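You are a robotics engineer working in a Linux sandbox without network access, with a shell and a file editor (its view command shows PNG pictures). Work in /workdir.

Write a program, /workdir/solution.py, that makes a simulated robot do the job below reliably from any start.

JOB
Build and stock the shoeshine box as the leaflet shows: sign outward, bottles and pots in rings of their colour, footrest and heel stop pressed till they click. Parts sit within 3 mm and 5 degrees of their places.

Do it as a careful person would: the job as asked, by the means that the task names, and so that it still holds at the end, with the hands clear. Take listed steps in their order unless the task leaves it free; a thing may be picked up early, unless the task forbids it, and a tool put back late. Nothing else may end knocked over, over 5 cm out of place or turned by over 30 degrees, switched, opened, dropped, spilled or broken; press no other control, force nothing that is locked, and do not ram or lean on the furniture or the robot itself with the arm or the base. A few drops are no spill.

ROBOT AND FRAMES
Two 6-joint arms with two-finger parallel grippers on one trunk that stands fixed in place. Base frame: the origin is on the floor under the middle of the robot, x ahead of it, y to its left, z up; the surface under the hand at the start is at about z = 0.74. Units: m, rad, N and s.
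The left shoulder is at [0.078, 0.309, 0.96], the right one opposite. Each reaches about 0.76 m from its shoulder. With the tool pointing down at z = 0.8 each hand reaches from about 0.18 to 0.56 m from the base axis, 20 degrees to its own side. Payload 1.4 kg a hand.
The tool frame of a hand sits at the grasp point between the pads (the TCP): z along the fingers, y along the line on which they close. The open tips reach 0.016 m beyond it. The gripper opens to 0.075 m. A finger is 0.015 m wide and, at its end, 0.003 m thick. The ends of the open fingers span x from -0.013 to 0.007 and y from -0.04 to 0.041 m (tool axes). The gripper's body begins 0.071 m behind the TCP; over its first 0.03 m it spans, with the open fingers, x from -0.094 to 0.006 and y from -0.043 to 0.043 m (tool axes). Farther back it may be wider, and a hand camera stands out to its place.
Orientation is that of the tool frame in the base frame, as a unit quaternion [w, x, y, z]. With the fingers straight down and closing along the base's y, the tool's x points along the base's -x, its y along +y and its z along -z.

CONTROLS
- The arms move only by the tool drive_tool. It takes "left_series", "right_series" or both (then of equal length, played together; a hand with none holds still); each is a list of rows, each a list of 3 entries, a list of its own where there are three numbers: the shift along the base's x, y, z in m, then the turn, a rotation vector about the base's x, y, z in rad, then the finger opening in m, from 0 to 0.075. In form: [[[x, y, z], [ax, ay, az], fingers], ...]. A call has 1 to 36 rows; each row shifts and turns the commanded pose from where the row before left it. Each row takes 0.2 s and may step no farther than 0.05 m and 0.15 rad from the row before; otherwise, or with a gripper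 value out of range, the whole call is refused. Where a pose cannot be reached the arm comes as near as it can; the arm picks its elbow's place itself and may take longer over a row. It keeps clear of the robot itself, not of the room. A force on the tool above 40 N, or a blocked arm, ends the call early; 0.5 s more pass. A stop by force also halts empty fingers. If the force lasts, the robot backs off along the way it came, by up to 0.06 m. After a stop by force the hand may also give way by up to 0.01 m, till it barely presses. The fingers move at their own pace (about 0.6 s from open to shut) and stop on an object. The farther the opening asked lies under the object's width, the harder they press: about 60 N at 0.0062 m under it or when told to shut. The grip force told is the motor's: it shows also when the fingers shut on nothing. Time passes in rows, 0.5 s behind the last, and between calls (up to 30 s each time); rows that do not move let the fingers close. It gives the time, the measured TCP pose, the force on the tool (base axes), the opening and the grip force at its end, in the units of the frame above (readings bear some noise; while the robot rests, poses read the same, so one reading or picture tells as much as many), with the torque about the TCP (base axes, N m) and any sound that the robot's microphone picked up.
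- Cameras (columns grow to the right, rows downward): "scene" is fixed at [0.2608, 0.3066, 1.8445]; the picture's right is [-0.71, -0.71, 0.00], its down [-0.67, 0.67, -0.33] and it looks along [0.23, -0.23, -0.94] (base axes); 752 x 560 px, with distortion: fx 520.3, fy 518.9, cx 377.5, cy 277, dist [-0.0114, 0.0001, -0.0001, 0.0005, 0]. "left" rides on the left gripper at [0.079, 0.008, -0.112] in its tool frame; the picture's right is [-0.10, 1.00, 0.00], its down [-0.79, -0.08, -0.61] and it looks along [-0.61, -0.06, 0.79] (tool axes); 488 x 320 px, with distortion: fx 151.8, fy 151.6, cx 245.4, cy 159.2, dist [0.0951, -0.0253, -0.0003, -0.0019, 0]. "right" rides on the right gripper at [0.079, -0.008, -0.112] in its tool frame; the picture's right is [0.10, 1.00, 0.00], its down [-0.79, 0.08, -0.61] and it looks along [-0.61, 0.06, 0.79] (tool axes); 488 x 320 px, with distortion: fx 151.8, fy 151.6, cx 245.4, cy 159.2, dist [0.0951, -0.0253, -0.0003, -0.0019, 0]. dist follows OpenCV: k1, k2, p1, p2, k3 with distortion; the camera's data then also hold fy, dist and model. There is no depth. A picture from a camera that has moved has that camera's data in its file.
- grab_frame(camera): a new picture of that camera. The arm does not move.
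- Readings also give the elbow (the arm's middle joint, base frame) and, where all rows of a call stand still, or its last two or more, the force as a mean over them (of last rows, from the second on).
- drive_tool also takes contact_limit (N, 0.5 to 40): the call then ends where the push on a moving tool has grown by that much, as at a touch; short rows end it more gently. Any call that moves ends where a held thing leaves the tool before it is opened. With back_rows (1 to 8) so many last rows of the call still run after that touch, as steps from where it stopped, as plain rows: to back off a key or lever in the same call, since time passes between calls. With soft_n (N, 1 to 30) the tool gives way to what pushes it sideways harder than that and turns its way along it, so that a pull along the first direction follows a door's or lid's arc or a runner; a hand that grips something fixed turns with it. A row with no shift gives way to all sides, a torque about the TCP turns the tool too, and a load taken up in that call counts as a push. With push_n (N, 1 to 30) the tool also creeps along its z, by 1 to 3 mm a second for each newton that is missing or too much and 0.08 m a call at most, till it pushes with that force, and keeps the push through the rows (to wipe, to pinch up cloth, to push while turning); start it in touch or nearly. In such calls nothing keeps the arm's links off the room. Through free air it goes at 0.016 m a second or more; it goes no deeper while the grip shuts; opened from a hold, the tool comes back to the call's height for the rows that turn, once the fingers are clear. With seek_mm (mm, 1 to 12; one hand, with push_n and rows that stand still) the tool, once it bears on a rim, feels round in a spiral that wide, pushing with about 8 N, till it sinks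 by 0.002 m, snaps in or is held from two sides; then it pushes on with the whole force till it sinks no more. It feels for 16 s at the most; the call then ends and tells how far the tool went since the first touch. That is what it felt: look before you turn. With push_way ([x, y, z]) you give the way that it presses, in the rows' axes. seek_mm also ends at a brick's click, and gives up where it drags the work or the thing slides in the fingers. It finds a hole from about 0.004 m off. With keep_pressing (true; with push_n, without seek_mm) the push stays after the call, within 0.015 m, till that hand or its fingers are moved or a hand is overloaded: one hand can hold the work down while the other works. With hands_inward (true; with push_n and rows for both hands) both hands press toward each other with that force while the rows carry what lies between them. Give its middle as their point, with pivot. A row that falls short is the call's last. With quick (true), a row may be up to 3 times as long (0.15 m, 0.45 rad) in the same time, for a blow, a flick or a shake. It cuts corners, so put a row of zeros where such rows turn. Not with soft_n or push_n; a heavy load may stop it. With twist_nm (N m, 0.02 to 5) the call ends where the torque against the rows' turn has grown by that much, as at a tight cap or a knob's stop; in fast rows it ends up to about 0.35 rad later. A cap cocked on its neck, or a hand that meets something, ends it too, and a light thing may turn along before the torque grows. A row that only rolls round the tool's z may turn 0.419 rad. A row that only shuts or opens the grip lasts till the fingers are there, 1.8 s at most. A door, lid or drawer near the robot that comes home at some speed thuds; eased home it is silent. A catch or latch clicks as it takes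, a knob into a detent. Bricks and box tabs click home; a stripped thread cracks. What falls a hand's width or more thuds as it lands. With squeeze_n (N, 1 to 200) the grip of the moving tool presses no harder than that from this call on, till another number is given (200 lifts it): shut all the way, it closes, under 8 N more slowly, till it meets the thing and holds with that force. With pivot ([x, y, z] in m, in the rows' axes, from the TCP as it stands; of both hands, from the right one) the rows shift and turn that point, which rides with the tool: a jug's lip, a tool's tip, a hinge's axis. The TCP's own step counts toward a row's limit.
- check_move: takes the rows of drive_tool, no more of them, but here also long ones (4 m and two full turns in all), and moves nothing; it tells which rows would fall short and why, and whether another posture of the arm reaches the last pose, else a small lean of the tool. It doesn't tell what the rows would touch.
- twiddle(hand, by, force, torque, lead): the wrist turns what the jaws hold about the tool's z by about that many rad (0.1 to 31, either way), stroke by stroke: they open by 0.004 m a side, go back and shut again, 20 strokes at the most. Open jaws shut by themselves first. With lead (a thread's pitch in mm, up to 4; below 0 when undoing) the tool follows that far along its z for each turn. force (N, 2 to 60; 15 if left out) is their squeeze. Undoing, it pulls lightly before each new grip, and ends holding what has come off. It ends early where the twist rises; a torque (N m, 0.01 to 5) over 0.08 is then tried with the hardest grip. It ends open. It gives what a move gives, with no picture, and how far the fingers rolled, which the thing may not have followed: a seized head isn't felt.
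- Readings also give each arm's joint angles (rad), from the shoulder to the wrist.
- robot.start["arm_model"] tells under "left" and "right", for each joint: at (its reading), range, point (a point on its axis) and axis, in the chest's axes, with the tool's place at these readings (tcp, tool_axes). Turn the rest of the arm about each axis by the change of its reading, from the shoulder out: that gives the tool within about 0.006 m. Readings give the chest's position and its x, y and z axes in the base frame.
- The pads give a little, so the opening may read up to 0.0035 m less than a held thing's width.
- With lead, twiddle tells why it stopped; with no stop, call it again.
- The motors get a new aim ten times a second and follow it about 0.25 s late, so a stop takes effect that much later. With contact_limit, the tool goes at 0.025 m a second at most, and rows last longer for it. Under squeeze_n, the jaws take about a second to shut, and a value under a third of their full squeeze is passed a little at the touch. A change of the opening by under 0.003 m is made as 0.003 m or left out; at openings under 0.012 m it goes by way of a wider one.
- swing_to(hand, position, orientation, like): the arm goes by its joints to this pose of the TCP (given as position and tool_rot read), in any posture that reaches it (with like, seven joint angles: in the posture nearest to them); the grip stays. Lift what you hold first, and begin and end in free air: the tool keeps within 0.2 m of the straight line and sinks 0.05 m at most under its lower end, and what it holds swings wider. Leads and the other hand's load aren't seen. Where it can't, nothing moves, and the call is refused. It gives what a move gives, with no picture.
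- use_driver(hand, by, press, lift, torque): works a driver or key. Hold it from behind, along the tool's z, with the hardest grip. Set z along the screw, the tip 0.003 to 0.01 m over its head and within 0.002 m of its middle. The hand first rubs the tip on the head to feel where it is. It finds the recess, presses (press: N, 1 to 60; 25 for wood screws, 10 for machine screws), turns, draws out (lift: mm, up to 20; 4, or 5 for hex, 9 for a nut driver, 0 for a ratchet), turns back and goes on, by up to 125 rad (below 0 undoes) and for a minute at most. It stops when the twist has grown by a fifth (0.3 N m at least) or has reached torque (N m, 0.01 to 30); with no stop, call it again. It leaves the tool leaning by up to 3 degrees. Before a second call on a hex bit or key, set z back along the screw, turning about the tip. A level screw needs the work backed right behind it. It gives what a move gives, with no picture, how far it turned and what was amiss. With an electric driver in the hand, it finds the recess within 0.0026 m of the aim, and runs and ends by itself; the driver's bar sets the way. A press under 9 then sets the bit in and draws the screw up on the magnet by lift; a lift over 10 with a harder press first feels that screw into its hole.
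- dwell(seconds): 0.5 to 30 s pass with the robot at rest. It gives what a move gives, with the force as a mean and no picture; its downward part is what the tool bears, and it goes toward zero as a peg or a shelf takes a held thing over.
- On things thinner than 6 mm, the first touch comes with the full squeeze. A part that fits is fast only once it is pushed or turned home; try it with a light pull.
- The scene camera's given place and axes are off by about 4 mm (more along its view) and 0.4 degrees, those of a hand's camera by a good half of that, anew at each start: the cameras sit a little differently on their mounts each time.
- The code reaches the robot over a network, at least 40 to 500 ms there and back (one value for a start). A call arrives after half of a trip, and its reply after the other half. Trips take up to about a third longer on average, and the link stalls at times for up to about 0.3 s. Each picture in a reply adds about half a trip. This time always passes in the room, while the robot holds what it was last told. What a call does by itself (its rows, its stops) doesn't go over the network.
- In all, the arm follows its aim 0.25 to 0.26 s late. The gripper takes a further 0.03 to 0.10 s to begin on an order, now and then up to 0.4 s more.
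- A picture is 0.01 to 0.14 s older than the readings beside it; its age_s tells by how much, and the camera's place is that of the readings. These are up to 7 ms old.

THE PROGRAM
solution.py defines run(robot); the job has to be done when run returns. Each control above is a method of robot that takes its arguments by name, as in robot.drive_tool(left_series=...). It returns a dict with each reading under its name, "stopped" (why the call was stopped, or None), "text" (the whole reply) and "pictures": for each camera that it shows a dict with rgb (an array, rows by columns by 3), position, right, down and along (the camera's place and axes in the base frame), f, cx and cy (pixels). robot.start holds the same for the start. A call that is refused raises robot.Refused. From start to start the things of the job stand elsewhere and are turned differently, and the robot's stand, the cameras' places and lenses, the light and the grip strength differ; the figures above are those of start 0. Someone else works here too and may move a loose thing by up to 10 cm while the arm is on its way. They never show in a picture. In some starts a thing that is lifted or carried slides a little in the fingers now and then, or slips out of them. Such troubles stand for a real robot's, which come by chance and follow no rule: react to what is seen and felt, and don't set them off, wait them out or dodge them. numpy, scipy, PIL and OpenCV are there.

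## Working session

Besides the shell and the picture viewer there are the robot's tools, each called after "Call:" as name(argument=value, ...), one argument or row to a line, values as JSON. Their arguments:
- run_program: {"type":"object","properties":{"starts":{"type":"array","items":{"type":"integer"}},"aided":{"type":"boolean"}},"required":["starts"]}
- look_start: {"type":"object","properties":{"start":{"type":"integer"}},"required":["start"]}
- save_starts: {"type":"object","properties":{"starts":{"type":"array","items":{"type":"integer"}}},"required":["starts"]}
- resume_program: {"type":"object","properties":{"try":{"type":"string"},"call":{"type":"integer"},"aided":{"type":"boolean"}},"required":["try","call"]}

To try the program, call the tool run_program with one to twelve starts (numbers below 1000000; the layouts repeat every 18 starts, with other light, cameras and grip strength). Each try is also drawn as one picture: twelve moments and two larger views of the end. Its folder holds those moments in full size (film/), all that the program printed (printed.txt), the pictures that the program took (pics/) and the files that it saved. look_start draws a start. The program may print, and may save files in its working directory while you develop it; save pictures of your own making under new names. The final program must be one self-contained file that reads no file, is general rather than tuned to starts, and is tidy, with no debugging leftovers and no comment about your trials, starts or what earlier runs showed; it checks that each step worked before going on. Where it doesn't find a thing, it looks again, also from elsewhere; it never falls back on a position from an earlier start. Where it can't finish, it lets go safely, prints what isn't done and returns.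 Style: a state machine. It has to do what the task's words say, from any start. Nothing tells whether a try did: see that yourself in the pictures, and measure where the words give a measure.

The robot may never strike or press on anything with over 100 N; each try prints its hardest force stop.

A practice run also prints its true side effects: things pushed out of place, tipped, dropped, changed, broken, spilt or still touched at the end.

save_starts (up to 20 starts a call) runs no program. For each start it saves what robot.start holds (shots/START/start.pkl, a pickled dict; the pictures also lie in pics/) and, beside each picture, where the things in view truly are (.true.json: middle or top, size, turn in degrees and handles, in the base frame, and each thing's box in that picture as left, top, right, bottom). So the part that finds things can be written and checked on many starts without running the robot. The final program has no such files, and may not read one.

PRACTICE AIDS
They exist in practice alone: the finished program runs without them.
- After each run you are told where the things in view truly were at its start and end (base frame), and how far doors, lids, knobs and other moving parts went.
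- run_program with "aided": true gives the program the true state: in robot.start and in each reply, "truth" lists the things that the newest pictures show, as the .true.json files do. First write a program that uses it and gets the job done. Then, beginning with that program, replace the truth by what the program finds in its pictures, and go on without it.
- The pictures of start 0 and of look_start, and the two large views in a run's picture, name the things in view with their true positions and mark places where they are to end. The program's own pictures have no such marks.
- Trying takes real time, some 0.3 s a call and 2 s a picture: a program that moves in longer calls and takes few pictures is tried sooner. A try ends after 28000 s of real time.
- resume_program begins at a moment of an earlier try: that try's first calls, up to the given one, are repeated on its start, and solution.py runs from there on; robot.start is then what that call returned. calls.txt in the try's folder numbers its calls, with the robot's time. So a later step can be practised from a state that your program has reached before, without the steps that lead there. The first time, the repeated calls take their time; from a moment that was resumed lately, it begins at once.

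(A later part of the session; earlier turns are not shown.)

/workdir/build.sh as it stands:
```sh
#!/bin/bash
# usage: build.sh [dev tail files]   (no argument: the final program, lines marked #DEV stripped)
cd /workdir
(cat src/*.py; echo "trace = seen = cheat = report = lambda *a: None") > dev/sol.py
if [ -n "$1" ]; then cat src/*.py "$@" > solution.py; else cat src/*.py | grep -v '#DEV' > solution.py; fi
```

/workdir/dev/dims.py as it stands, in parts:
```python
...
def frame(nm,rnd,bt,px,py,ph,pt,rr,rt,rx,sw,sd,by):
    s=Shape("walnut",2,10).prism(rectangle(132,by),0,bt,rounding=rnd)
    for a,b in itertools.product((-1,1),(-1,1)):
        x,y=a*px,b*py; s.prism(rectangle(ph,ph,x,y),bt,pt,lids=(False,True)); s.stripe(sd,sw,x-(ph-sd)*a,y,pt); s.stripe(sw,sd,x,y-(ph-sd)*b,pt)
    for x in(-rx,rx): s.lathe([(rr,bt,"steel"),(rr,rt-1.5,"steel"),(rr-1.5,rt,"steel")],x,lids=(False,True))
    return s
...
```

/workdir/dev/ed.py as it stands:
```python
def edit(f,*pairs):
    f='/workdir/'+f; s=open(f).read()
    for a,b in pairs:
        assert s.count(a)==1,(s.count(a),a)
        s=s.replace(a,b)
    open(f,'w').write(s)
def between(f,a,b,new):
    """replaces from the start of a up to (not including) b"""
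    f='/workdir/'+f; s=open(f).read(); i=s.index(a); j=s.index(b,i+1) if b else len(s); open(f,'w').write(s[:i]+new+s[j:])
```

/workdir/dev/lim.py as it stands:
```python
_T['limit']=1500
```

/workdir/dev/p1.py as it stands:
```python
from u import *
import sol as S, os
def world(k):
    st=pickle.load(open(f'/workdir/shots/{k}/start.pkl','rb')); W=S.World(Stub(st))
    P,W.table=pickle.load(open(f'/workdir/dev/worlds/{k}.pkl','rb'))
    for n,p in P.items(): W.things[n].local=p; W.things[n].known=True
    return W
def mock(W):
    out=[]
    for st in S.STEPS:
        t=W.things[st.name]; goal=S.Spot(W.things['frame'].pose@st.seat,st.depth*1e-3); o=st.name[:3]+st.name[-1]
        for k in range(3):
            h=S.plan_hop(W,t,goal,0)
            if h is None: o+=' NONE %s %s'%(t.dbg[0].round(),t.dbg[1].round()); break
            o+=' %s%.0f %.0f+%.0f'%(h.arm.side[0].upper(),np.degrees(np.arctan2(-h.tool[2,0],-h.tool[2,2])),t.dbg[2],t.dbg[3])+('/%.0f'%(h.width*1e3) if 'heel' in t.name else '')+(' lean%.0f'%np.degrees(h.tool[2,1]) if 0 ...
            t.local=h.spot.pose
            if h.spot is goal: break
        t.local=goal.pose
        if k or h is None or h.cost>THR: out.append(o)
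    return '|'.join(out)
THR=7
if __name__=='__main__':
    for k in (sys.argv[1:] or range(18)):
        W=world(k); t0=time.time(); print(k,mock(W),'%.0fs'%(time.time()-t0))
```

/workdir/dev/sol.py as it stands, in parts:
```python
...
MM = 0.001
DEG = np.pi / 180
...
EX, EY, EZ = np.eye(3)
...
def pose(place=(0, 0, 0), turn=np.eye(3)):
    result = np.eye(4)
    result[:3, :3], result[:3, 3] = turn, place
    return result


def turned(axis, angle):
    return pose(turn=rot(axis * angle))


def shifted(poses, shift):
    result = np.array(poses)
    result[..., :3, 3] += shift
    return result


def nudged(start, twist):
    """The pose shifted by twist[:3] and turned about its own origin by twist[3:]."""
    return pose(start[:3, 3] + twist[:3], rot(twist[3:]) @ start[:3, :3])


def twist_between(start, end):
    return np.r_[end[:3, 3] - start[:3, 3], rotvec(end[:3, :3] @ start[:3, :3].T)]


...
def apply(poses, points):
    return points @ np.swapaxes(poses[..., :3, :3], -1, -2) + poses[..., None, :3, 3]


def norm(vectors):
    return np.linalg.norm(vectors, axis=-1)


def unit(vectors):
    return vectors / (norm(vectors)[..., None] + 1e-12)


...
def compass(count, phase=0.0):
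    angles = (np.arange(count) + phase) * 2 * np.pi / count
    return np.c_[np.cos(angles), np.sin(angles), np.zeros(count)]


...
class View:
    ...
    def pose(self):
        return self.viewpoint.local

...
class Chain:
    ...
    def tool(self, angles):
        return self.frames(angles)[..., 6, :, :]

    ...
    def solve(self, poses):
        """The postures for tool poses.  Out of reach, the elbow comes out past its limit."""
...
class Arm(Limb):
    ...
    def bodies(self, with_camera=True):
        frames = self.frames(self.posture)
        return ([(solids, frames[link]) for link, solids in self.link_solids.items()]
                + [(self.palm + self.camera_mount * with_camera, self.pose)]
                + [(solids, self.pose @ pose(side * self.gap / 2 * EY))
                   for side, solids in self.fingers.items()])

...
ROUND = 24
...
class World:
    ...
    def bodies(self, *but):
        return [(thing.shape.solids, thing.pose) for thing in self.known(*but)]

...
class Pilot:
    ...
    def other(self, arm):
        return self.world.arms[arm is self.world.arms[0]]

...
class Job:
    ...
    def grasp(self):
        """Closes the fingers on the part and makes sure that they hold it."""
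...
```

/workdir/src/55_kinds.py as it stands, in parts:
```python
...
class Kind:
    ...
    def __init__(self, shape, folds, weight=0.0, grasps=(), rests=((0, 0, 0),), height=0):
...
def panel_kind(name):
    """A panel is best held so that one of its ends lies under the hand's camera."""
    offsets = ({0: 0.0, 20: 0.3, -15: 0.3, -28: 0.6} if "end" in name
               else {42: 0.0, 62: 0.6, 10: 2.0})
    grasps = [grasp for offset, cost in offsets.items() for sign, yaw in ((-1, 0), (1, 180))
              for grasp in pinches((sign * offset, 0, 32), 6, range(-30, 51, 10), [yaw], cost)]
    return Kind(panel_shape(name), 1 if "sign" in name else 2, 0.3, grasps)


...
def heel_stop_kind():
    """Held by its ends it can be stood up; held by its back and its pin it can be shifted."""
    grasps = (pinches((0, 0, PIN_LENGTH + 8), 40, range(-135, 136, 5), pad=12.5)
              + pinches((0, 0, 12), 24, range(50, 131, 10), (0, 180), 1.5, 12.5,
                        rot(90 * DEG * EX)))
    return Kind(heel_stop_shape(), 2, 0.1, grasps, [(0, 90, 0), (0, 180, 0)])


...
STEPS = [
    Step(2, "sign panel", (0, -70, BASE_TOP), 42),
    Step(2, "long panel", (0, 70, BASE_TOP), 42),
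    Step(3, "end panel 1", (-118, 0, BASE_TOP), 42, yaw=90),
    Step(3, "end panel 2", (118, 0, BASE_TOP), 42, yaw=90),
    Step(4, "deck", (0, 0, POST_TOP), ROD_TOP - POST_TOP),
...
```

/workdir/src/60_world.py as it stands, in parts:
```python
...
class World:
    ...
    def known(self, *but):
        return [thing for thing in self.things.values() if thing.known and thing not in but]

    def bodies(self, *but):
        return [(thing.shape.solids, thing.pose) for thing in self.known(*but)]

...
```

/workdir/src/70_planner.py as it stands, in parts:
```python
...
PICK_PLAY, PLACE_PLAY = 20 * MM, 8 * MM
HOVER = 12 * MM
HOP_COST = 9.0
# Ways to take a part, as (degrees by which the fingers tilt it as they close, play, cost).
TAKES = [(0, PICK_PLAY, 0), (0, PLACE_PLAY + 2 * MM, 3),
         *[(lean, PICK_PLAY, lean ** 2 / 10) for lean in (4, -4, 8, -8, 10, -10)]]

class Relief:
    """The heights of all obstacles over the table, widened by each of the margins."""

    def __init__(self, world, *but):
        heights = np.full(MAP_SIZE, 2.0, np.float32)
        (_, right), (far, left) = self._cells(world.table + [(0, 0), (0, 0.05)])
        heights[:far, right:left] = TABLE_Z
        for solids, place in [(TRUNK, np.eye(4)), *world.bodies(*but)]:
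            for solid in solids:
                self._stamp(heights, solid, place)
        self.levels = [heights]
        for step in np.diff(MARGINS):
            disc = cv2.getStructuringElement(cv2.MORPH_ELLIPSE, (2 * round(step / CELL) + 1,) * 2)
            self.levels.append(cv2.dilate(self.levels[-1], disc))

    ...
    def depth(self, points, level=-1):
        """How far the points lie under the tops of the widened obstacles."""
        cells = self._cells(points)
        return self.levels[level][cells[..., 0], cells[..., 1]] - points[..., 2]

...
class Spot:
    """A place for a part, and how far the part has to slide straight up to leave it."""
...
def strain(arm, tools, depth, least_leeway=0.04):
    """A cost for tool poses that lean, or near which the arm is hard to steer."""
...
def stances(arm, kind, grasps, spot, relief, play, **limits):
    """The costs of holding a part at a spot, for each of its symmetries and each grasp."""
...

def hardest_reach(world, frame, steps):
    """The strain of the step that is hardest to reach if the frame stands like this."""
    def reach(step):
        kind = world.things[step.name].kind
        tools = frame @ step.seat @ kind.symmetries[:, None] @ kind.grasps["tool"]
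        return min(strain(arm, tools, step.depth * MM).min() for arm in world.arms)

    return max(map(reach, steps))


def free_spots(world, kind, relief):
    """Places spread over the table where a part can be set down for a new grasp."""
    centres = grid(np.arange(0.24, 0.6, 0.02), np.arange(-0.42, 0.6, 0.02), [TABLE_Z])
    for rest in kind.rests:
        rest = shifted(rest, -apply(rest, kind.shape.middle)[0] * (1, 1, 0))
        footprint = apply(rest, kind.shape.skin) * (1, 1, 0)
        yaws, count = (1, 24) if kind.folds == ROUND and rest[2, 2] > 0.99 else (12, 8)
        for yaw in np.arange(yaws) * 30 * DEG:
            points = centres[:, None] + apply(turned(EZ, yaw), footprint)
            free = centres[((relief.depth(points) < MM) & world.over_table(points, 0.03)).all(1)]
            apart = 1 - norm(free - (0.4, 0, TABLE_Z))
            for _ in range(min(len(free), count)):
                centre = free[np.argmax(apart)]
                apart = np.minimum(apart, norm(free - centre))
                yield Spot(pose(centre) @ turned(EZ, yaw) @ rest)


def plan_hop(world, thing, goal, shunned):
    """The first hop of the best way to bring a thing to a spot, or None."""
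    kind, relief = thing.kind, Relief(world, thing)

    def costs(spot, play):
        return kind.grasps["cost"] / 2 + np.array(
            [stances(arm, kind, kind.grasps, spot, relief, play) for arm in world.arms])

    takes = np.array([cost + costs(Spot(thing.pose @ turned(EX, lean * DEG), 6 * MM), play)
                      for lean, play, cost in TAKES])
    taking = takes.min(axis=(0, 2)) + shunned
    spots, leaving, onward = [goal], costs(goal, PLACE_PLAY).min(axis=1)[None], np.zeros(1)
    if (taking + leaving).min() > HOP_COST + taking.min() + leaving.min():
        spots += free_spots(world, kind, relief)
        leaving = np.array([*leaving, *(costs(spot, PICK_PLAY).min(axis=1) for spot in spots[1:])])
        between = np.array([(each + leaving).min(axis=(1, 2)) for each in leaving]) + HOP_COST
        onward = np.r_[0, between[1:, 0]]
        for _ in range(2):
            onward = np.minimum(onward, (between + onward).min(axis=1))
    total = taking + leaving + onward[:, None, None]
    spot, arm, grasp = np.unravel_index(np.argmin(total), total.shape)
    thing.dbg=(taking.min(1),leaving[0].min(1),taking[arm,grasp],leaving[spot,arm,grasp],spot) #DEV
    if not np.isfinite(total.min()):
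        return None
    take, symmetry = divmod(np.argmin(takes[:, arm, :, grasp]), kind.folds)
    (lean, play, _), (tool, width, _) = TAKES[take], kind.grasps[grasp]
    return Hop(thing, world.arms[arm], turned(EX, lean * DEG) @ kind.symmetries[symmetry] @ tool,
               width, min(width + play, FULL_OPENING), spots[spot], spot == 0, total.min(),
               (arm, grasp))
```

```bash
cd /workdir && cat > /tmp/e2.py <<'EOF'
import sys; sys.path.insert(0,'/workdir/dev')
from ed import *
edit('src/55_kinds.py',('-15: 0.3, -28: 0.6}','-15: 0.3, -27: 0.6, -37: 1.0}'))
f='src/70_planner.py'
edit(f,('lean ** 2 / 10) for lean in (4, -4, 8, -8, 10, -10)]]','abs(lean) ** 3 / 40) for lean in (4, -4, 7, -7, 9, -9)]]'),
('''    def __init__(self, world, *but):
        heights''','''    def __init__(self, world, *but, extra=()):
        heights'''),
('*world.bodies(*but)]:','*world.bodies(*but), *extra]:'))
between(f,'def plan_hop','        between =','''def grasp_costs(world, kind, spot, relief, play):
    """The costs by arm, symmetry and grasp."""
    return kind.grasps["cost"] / 2 + np.array(
        [stances(arm, kind, kind.grasps, spot, relief, play) for arm in world.arms])


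def taking_costs(world, thing, relief):
    return np.array([cost + grasp_costs(world, thing.kind,
                                        Spot(thing.pose @ turned(EX, lean * DEG)), relief, play)
                     for lean, play, cost in TAKES])


def gets_hemmed_in(world, thing, coming):
    """Whether a thing will be much harder to take once these bodies are there."""
    now, later = (taking_costs(world, thing, Relief(world, thing, extra=extra)).min()
                  for extra in ((), coming))
    return later > now + HOP_COST


def plan_hop(world, thing, goal, shunned=0, coming=()):
    """The first hop of the best way to a spot, or None.  Coming bodies have to be there first."""
    kind, relief = thing.kind, Relief(world, thing, extra=coming)
    takes = taking_costs(world, thing, Relief(world, thing))
    taking = takes.min(axis=(0, 2)) + shunned
    spots, onward = [goal], np.zeros(1)
    leaving = grasp_costs(world, kind, goal, relief, PLACE_PLAY).min(axis=1)[None]
    if coming or (taking + leaving).min() > HOP_COST + taking.min() + leaving.min():
        spots += free_spots(world, kind, relief)
        leaving = np.array([*leaving, *(grasp_costs(world, kind, spot, relief, PICK_PLAY).min(1)
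                                        for spot in spots[1:])])
''')
edit(f,('''    total = taking + leaving''','''        onward[0] = np.inf if coming else 0
    total = taking + leaving'''))
between('dev/p1.py','def mock','THR=','''def desc(h):
    t=h.thing; return ' %s%.0f@%.0f %.0f+%.0f'%(h.arm.side[0].upper(),np.degrees(np.arctan2(-h.tool[2,0],-h.tool[2,2])),h.tool[0,3]*1e3,t.dbg[2],t.dbg[3])+('/%.0f'%(h.width*1e3) if 'heel' in t.name else '')+(' lean%.0f'%np.degrees(h.tool[2,1]) if 0.02<abs(h.tool[2,1])<.5 else '')
def mock(W):
    out=[]; T=W.things; F=T['frame']; hard=S.hardest_reach(W,F.pose,S.STEPS); out.append('hard %.1f'%hard)
    if hard>3:
        h=S.plan_hop(W,F,S.Spot(S.shifted(F.pose,0.045*S.unit((W.arms[0].stand.local[:3,3]-F.pose[:3,3])*(1,1,0))))); out.append('drag'+desc(h)); F.local=h.spot.pose
    for i,st in enumerate(S.STEPS):
        t=T[st.name]; coming=[(T[s.name].shape.solids,F.pose@s.seat) for s in S.STEPS[:i]]
        if S.norm(t.middle-F.middle)<0.25 and S.gets_hemmed_in(W,t,coming):
            h=S.plan_hop(W,t,S.Spot(F.pose@st.seat,st.depth*1e-3),0,coming); out.append('early '+st.name+(desc(h) if h else ' NONE'))
            if h: t.local=h.spot.pose
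    done=[]
    for st in S.STEPS:
        goal=S.Spot(F.pose@st.seat,st.depth*1e-3); o=st.name[:3]+st.name[-1]
        for k in range(3):
            ts=[t for t in T.values() if t.kind is T[st.name].kind and t not in done]
            h=min(filter(None,[S.plan_hop(W,t,goal) for t in ts]),key=lambda h:h.cost,default=None); t=h.thing if h else ts[0]
            if h is None: o+=' NONE %s %s'%(t.dbg[0].round(),t.dbg[1].round()); break
            o+=desc(h); t.local=h.spot.pose
            if h.spot is goal: break
        t.local=goal.pose; done.append(t)
        if (k or h is None or h.cost>THR) and not('heel' in st.name and k==1 and h and h.cost<4): out.append(o)
    return '|'.join(out)
''')
EOF
python /tmp/e2.py; cat > dev/mock.sh <<'EOF'
export OMP_NUM_THREADS=1 OPENBLAS_NUM_THREADS=1; cd /workdir; ./build.sh dev/rec.py dev/lim.py; cd dev; (python p1.py $(seq 0 8) > /tmp/a.txt 2>&1 &  python p1.py $(seq 9 17) > /tmp/b.txt 2>&1; wait); cat /tmp/a.txt /tmp/b.txt
EOF
bash dev/mock.sh
```

```text
0 hard 0.4 6s
1 hard 0.2 8s
2 hard 0.5 8s
3 hard 0.3 6s
4 hard 1.0|lonl L40@44 3+4 lean-4 5s
5 hard 0.6|early heel stop L115@-11 1+6/40|lonl L50@12 26+2 lean-9|blat R30@-1 1+0 L20@-1 0+0 10s
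6 hard 0.4 6s
7 hard 0.4 8s
8 hard 0.5 7s
9 hard 0.4|end1 L50@22 4+3 8s
10 hard 0.2 9s
11 hard 1.0|lonl L0@42 2+0 lean-4 L50@64 1+3 R40@-64 2+2|end1 L-0@0 0+0 L50@22 1+3 10s
12 hard 0.4|early heel stop R-55@-10 2+0/40 5s
13 hard 0.9|early heel stop NONE|end1 L-0@0 0+0 L50@-22 1+3|heep NONE [inf inf] [1. 1.] 8s
14 hard 0.3 7s
15 hard inf|drag R-0@-118 0+0|sigl L30@-64 3+6 R50@-64 2+2|end1 L40@22 1+13|foot R0@-25 4+1 lean-4 L40@5 0+1 9s
16 hard 0.3|end1 L30@-1 1+0 R-0@27 1+1 7s
17 hard 0.3 9s
```

```bash
cd /workdir && cat > /tmp/e3.py <<'EOF'
import sys; sys.path.insert(0,'/workdir/dev')
from ed import *
f='src/70_planner.py'
between(f,'def hardest_reach','def free_spots','''def better_place(world, frame, steps):
    """A place near by where the frame is much easier to build on, or None."""
    def trouble(place, step):
        part = world.things[step.name]
        tools = place @ step.seat @ part.kind.symmetries[:, None] @ part.kind.grasps["tool"]
        arms = sorted(world.arms, key=lambda arm: norm(arm.stand.pose[:3, 3] - part.middle))
        near, far = (strain(arm, tools, step.depth * MM, 0.2).min() for arm in arms)
        return min(near, far + HOP_COST, 3 * HOP_COST)

    def cost(place):
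        return (sum(trouble(place, step) for step in steps)
                + norm(twist_between(frame.pose, place).reshape(2, 3)) @ (HOP_COST / 0.06, 5))

    steps = [step for step in steps if world.things[step.name].kind.folds < ROUND]
    relief = Relief(world, *world.family(frame))
    places = [nudged(frame.pose, np.r_[shift, yaw * DEG * EZ])
              for shift in compass(12) * FRAME_SHIFT for yaw in range(-20, 21, 10)]
    best = min((place for place in places
                if relief.depth(apply(place, frame.shape.skin), 4).max() < 2 * MM),
               key=cost, default=frame.pose)
    return Spot(best) if cost(best) < cost(frame.pose) else None


''')
edit(f,('HOP_COST = 9.0\n','FRAME_SHIFT = 42 * MM\nHOP_COST = 9.0\n'))
edit('src/60_world.py',('''    def bodies(self, *but):''','''    def family(self, thing):
        """A thing and all that has been put on it."""
        return [thing] + [other for other in self.known() if other.parent is thing]

    def bodies(self, *but):'''))
between('dev/p1.py',"hard=S.hardest","    for i,st in",'''sp=S.better_place(W,F,S.STEPS)
    if sp:
        h=S.plan_hop(W,F,sp); out.append('drag %s'%S.twist_between(F.pose,sp.pose)[[0,1,5]]+desc(h)); F.local=h.spot.pose
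''')
EOF
python /tmp/e3.py; bash dev/mock.sh | grep -v -E '^[0-9]+ +[0-9]+s'; cd dev; cat > p2.py <<'EOF'
from p1 import *
W=world(13); T=W.things; t=T['heel stop']; print(t.pose.round(2), T['frame'].pose[:3,3], T['leaflet'].pose[:3,3])
for but in ([],['frame'],['leaflet'],['frame','leaflet'],list(T)):
    print(but[:2],S.taking_costs(W,t,S.Relief(W,t,*[T[n] for n in but])).min(axis=(2,3)).T)
EOF
python p2.py; ls ../runs/014_start31 ../shots/13/pics
```

```text
4 lonl L40@44 3+4 lean-4 5s
5 early heel stop L115@-11 1+6/40|lonl L50@12 26+2 lean-9|blat R30@-1 1+0 L20@-1 0+0 11s
9 end1 L50@22 4+3 9s
11 drag [-0.04  0.    0.17] R-0@118 0+0 8s
12 early heel stop R-55@-10 2+0/40 6s
13 early heel stop NONE|end1 L-0@0 0+0 L50@-22 1+3|heep NONE [inf inf] [1. 1.] 8s
15 drag [-0.04  0.    0.17] L-0@118 0+0|early footrest L-0@0 2+1|end1 L-0@0 0+0 L50@22 1+3 11s
16 end1 L30@-1 1+0 R-0@27 1+1 7s
[[ 0.    1.   -0.08  0.63]
 [-0.   -0.08 -1.    0.02]
 [-1.    0.    0.    0.75]
 [ 0.    0.    0.    1.  ]] [0.49 0.03 0.74] [0.72 0.11 0.74]
[] [[ 1.81  4.81  3.05  4.22  9.9  12.6  19.5    inf]
 [  inf   inf   inf   inf   inf   inf   inf   inf]]
['frame'] [[ 1.81  4.81  3.05  4.22  9.9  12.6  19.5    inf]
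 [  inf   inf   inf   inf   inf   inf   inf   inf]]
['leaflet'] [[ 1.81  4.81  3.05  4.22  9.9  12.6  19.5    inf]
 [  inf   inf   inf   inf   inf   inf   inf   inf]]
['frame', 'leaflet'] [[ 1.81  4.81  3.05  4.22  9.9  12.6  19.5    inf]
 [  inf   inf   inf   inf   inf   inf   inf   inf]]
['frame', 'deck'] [[ 1.81  4.81  3.05  4.22  9.9  12.6  19.5    inf]
 [  inf   inf   inf   inf   inf   inf   inf   inf]]
../runs/014_start31:
calls.txt
film
film.png
log.pkl
pics
printed.txt
solution.py

../shots/13/pics:
000_left.json
000_left.png
000_left.true.json
000_right.json
000_right.png
000_right.true.json
000_scene.json
000_scene.png
000_scene.true.json
```

```bash
cd /workdir && cat > /tmp/e4.py <<'EOF'
import sys; sys.path.insert(0,'/workdir/dev')
from ed import *
f='src/70_planner.py'
edit(f,('np.arange(0.24, 0.6, 0.02)','np.arange(0.24, 0.67, 0.02)'),('(1, 24) if kind.folds == ROUND and rest[2, 2] > 0.99 else (12, 8)','(1, 24) if kind.folds == ROUND and rest[2, 2] > 0.99 else (12, 24)'))
EOF
python /tmp/e4.py; ./build.sh dev/rec.py dev/lim.py; cd dev; export OMP_NUM_THREADS=1 OPENBLAS_NUM_THREADS=1; python p1.py 13 5 12 0; cat >> p2.py <<'EOF'
c=S.taking_costs(W,t,S.Relief(W,t)).min(axis=(0,1,2)); print([(int(i),round(x,1)) for i,x in enumerate(c) if x<50])
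sp=list(S.free_spots(W,t.kind,S.Relief(W,t))); print(np.array([s.pose[:2,3] for s in sp[:24]]).T)
EOF
python p2.py | tail -3
```

```text
13 early heel stop NONE|end1 L-0@0 0+0 L50@-22 1+3|heep NONE [inf inf] [1. 1.] 10s
5 early heel stop L115@-11 1+1/40|lonl L50@12 26+2 lean-9|blat R30@-1 1+0 L20@-1 0+0 13s
12 early heel stop R-55@-10 2+0/40 6s
0  7s
[(72, np.float64(1.8))]
[[ 0.35  0.65  0.65  0.27  0.27  0.65  0.61  0.49  0.43  0.47  0.27  0.31  0.61  0.65  0.61  0.65  0.37  0.31  0.37  0.35  0.57  0.55  0.47  0.63]
 [ 0.   -0.42  0.42  0.58 -0.38 -0.1   0.16  0.58 -0.2  -0.38 -0.16  0.16 -0.26  0.58  0.02  0.28  0.52 -0.28 -0.4  -0.1   0.52 -0.2   0.5  -0.34]]
```

View /workdir/shots/13/pics/000_scene.png

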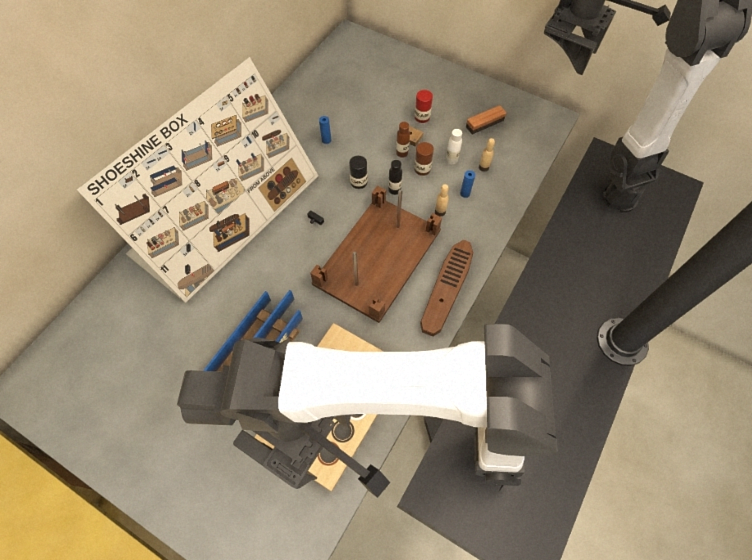

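```bash
cd /workdir/dev && export OMP_NUM_THREADS=1 OPENBLAS_NUM_THREADS=1; cat > p2.py <<'EOF'
from p1 import *
W=world(13); T=W.things; t=T['heel stop']; F=T['frame']
coming=[(T[s.name].shape.solids,F.pose@s.seat) for s in S.STEPS[:-1]]
for ex in ((),coming):
    R=S.Relief(W,t,extra=ex); sp=list(S.free_spots(W,t.kind,R)); C=np.array([S.grasp_costs(W,t.kind,s,R,0.02).min(1) for s in sp])
    print(np.isfinite(C).sum(0))
a=W.arms[0]; tools=t.pose@t.kind.symmetries@t.kind.grasps['tool'][72]; print(a.solve(tools))
EOF
python p2.py
```

```text
[[ 0  0  7 11 18 27 31 35 39 41 41 48 49 51 56 57 60  0  0  0  0  0  0  0  0  0  0  0  0  0  0  0  0  0  0  0  0  0  5  9 15 26 30 31 35 41 42 45 45 47 49 56 57  0  0
   0 11 28 36 40 45 49 56  0  0 12 29 35 43 48 47 58  0]
 [ 0  0 10 15 22 22 26 30 33 36 42 50 49 47 46 42 40  0  0  0  0  0  0  0  0  0  0  0  0  0  0  0  0  0  0  0  0  0 15 20 22 29 32 36 39 40 41 45 50 46 45 43 39  0  0
   0 14 23 33 34 45 45 41  0  0 17 27 30 33 41 41 35  0]]
[[ 0  0  7  9 16 22 25 27 31 34 35 42 43 48 51 56 54  0  0  0  0  0  0  0  0  0  0  0  0  0  0  0  0  0  0  0  0  0  5  8 13 21 24 25 28 35 35 39 39 43 47 53 51  0  0
   0 11 25 31 35 41 47 52  0  0 11 27 31 39 44 45 56  0]
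 [ 0  0 10 12 19 20 22 27 28 28 34 42 43 44 42 39 36  0  0  0  0  0  0  0  0  0  0  0  0  0  0  0  0  0  0  0  0  0 15 20 22 28 29 33 37 38 37 40 44 40 41 40 34  0  0
   0 13 19 29 29 41 42 39  0  0 16 22 25 31 37 39 33  0]]
[[-0.43  2.12 -1.33  1.7  -0.22 -0.28]
 [-0.52  1.32 -0.84 -1.11  0.27  0.35]]
```

```bash
cd /workdir && python - <<'EOF'
import sys; sys.path.insert(0,'/workdir/dev')
from ed import *
edit('src/55_kinds.py',('range(-135, 136, 5), pad=12.5)','range(-140, 141, 5), pad=13.3)'),('range(50, 131, 10), (0, 180), 1.5, 12.5,','range(40, 141, 10), (0, 180), 1.5, 13.3,'))
edit('src/70_planner.py',('(1, 24) if kind.folds == ROUND and rest[2, 2] > 0.99 else (12, 24)','(1, 30) if kind.folds == ROUND and rest[2, 2] > 0.99 else (12, 18)'))
EOF
bash dev/mock.sh | grep -v -E '^[0-9]+ +[0-9]+s'
```

```text
4 lonl L40@44 3+4 lean-4 5s
5 early heel stop L115@-12 1+1/40|lonl L50@12 26+2 lean-9|blat R30@-1 1+0 L20@-1 0+0 11s
9 end1 L50@22 4+3 9s
11 drag [-0.04  0.    0.17] R-0@118 0+0 8s
12 early heel stop R-55@-11 2+0/40 6s
13 early heel stop L159@-10 2+1/24|end1 L-0@0 0+0 L50@-22 1+3 9s
15 drag [-0.04  0.    0.17] L-0@118 0+0|early footrest L-0@0 2+1|end1 L-0@0 0+0 L50@22 1+3 11s
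16 end1 L30@-1 1+0 R-0@27 1+1 7s
```

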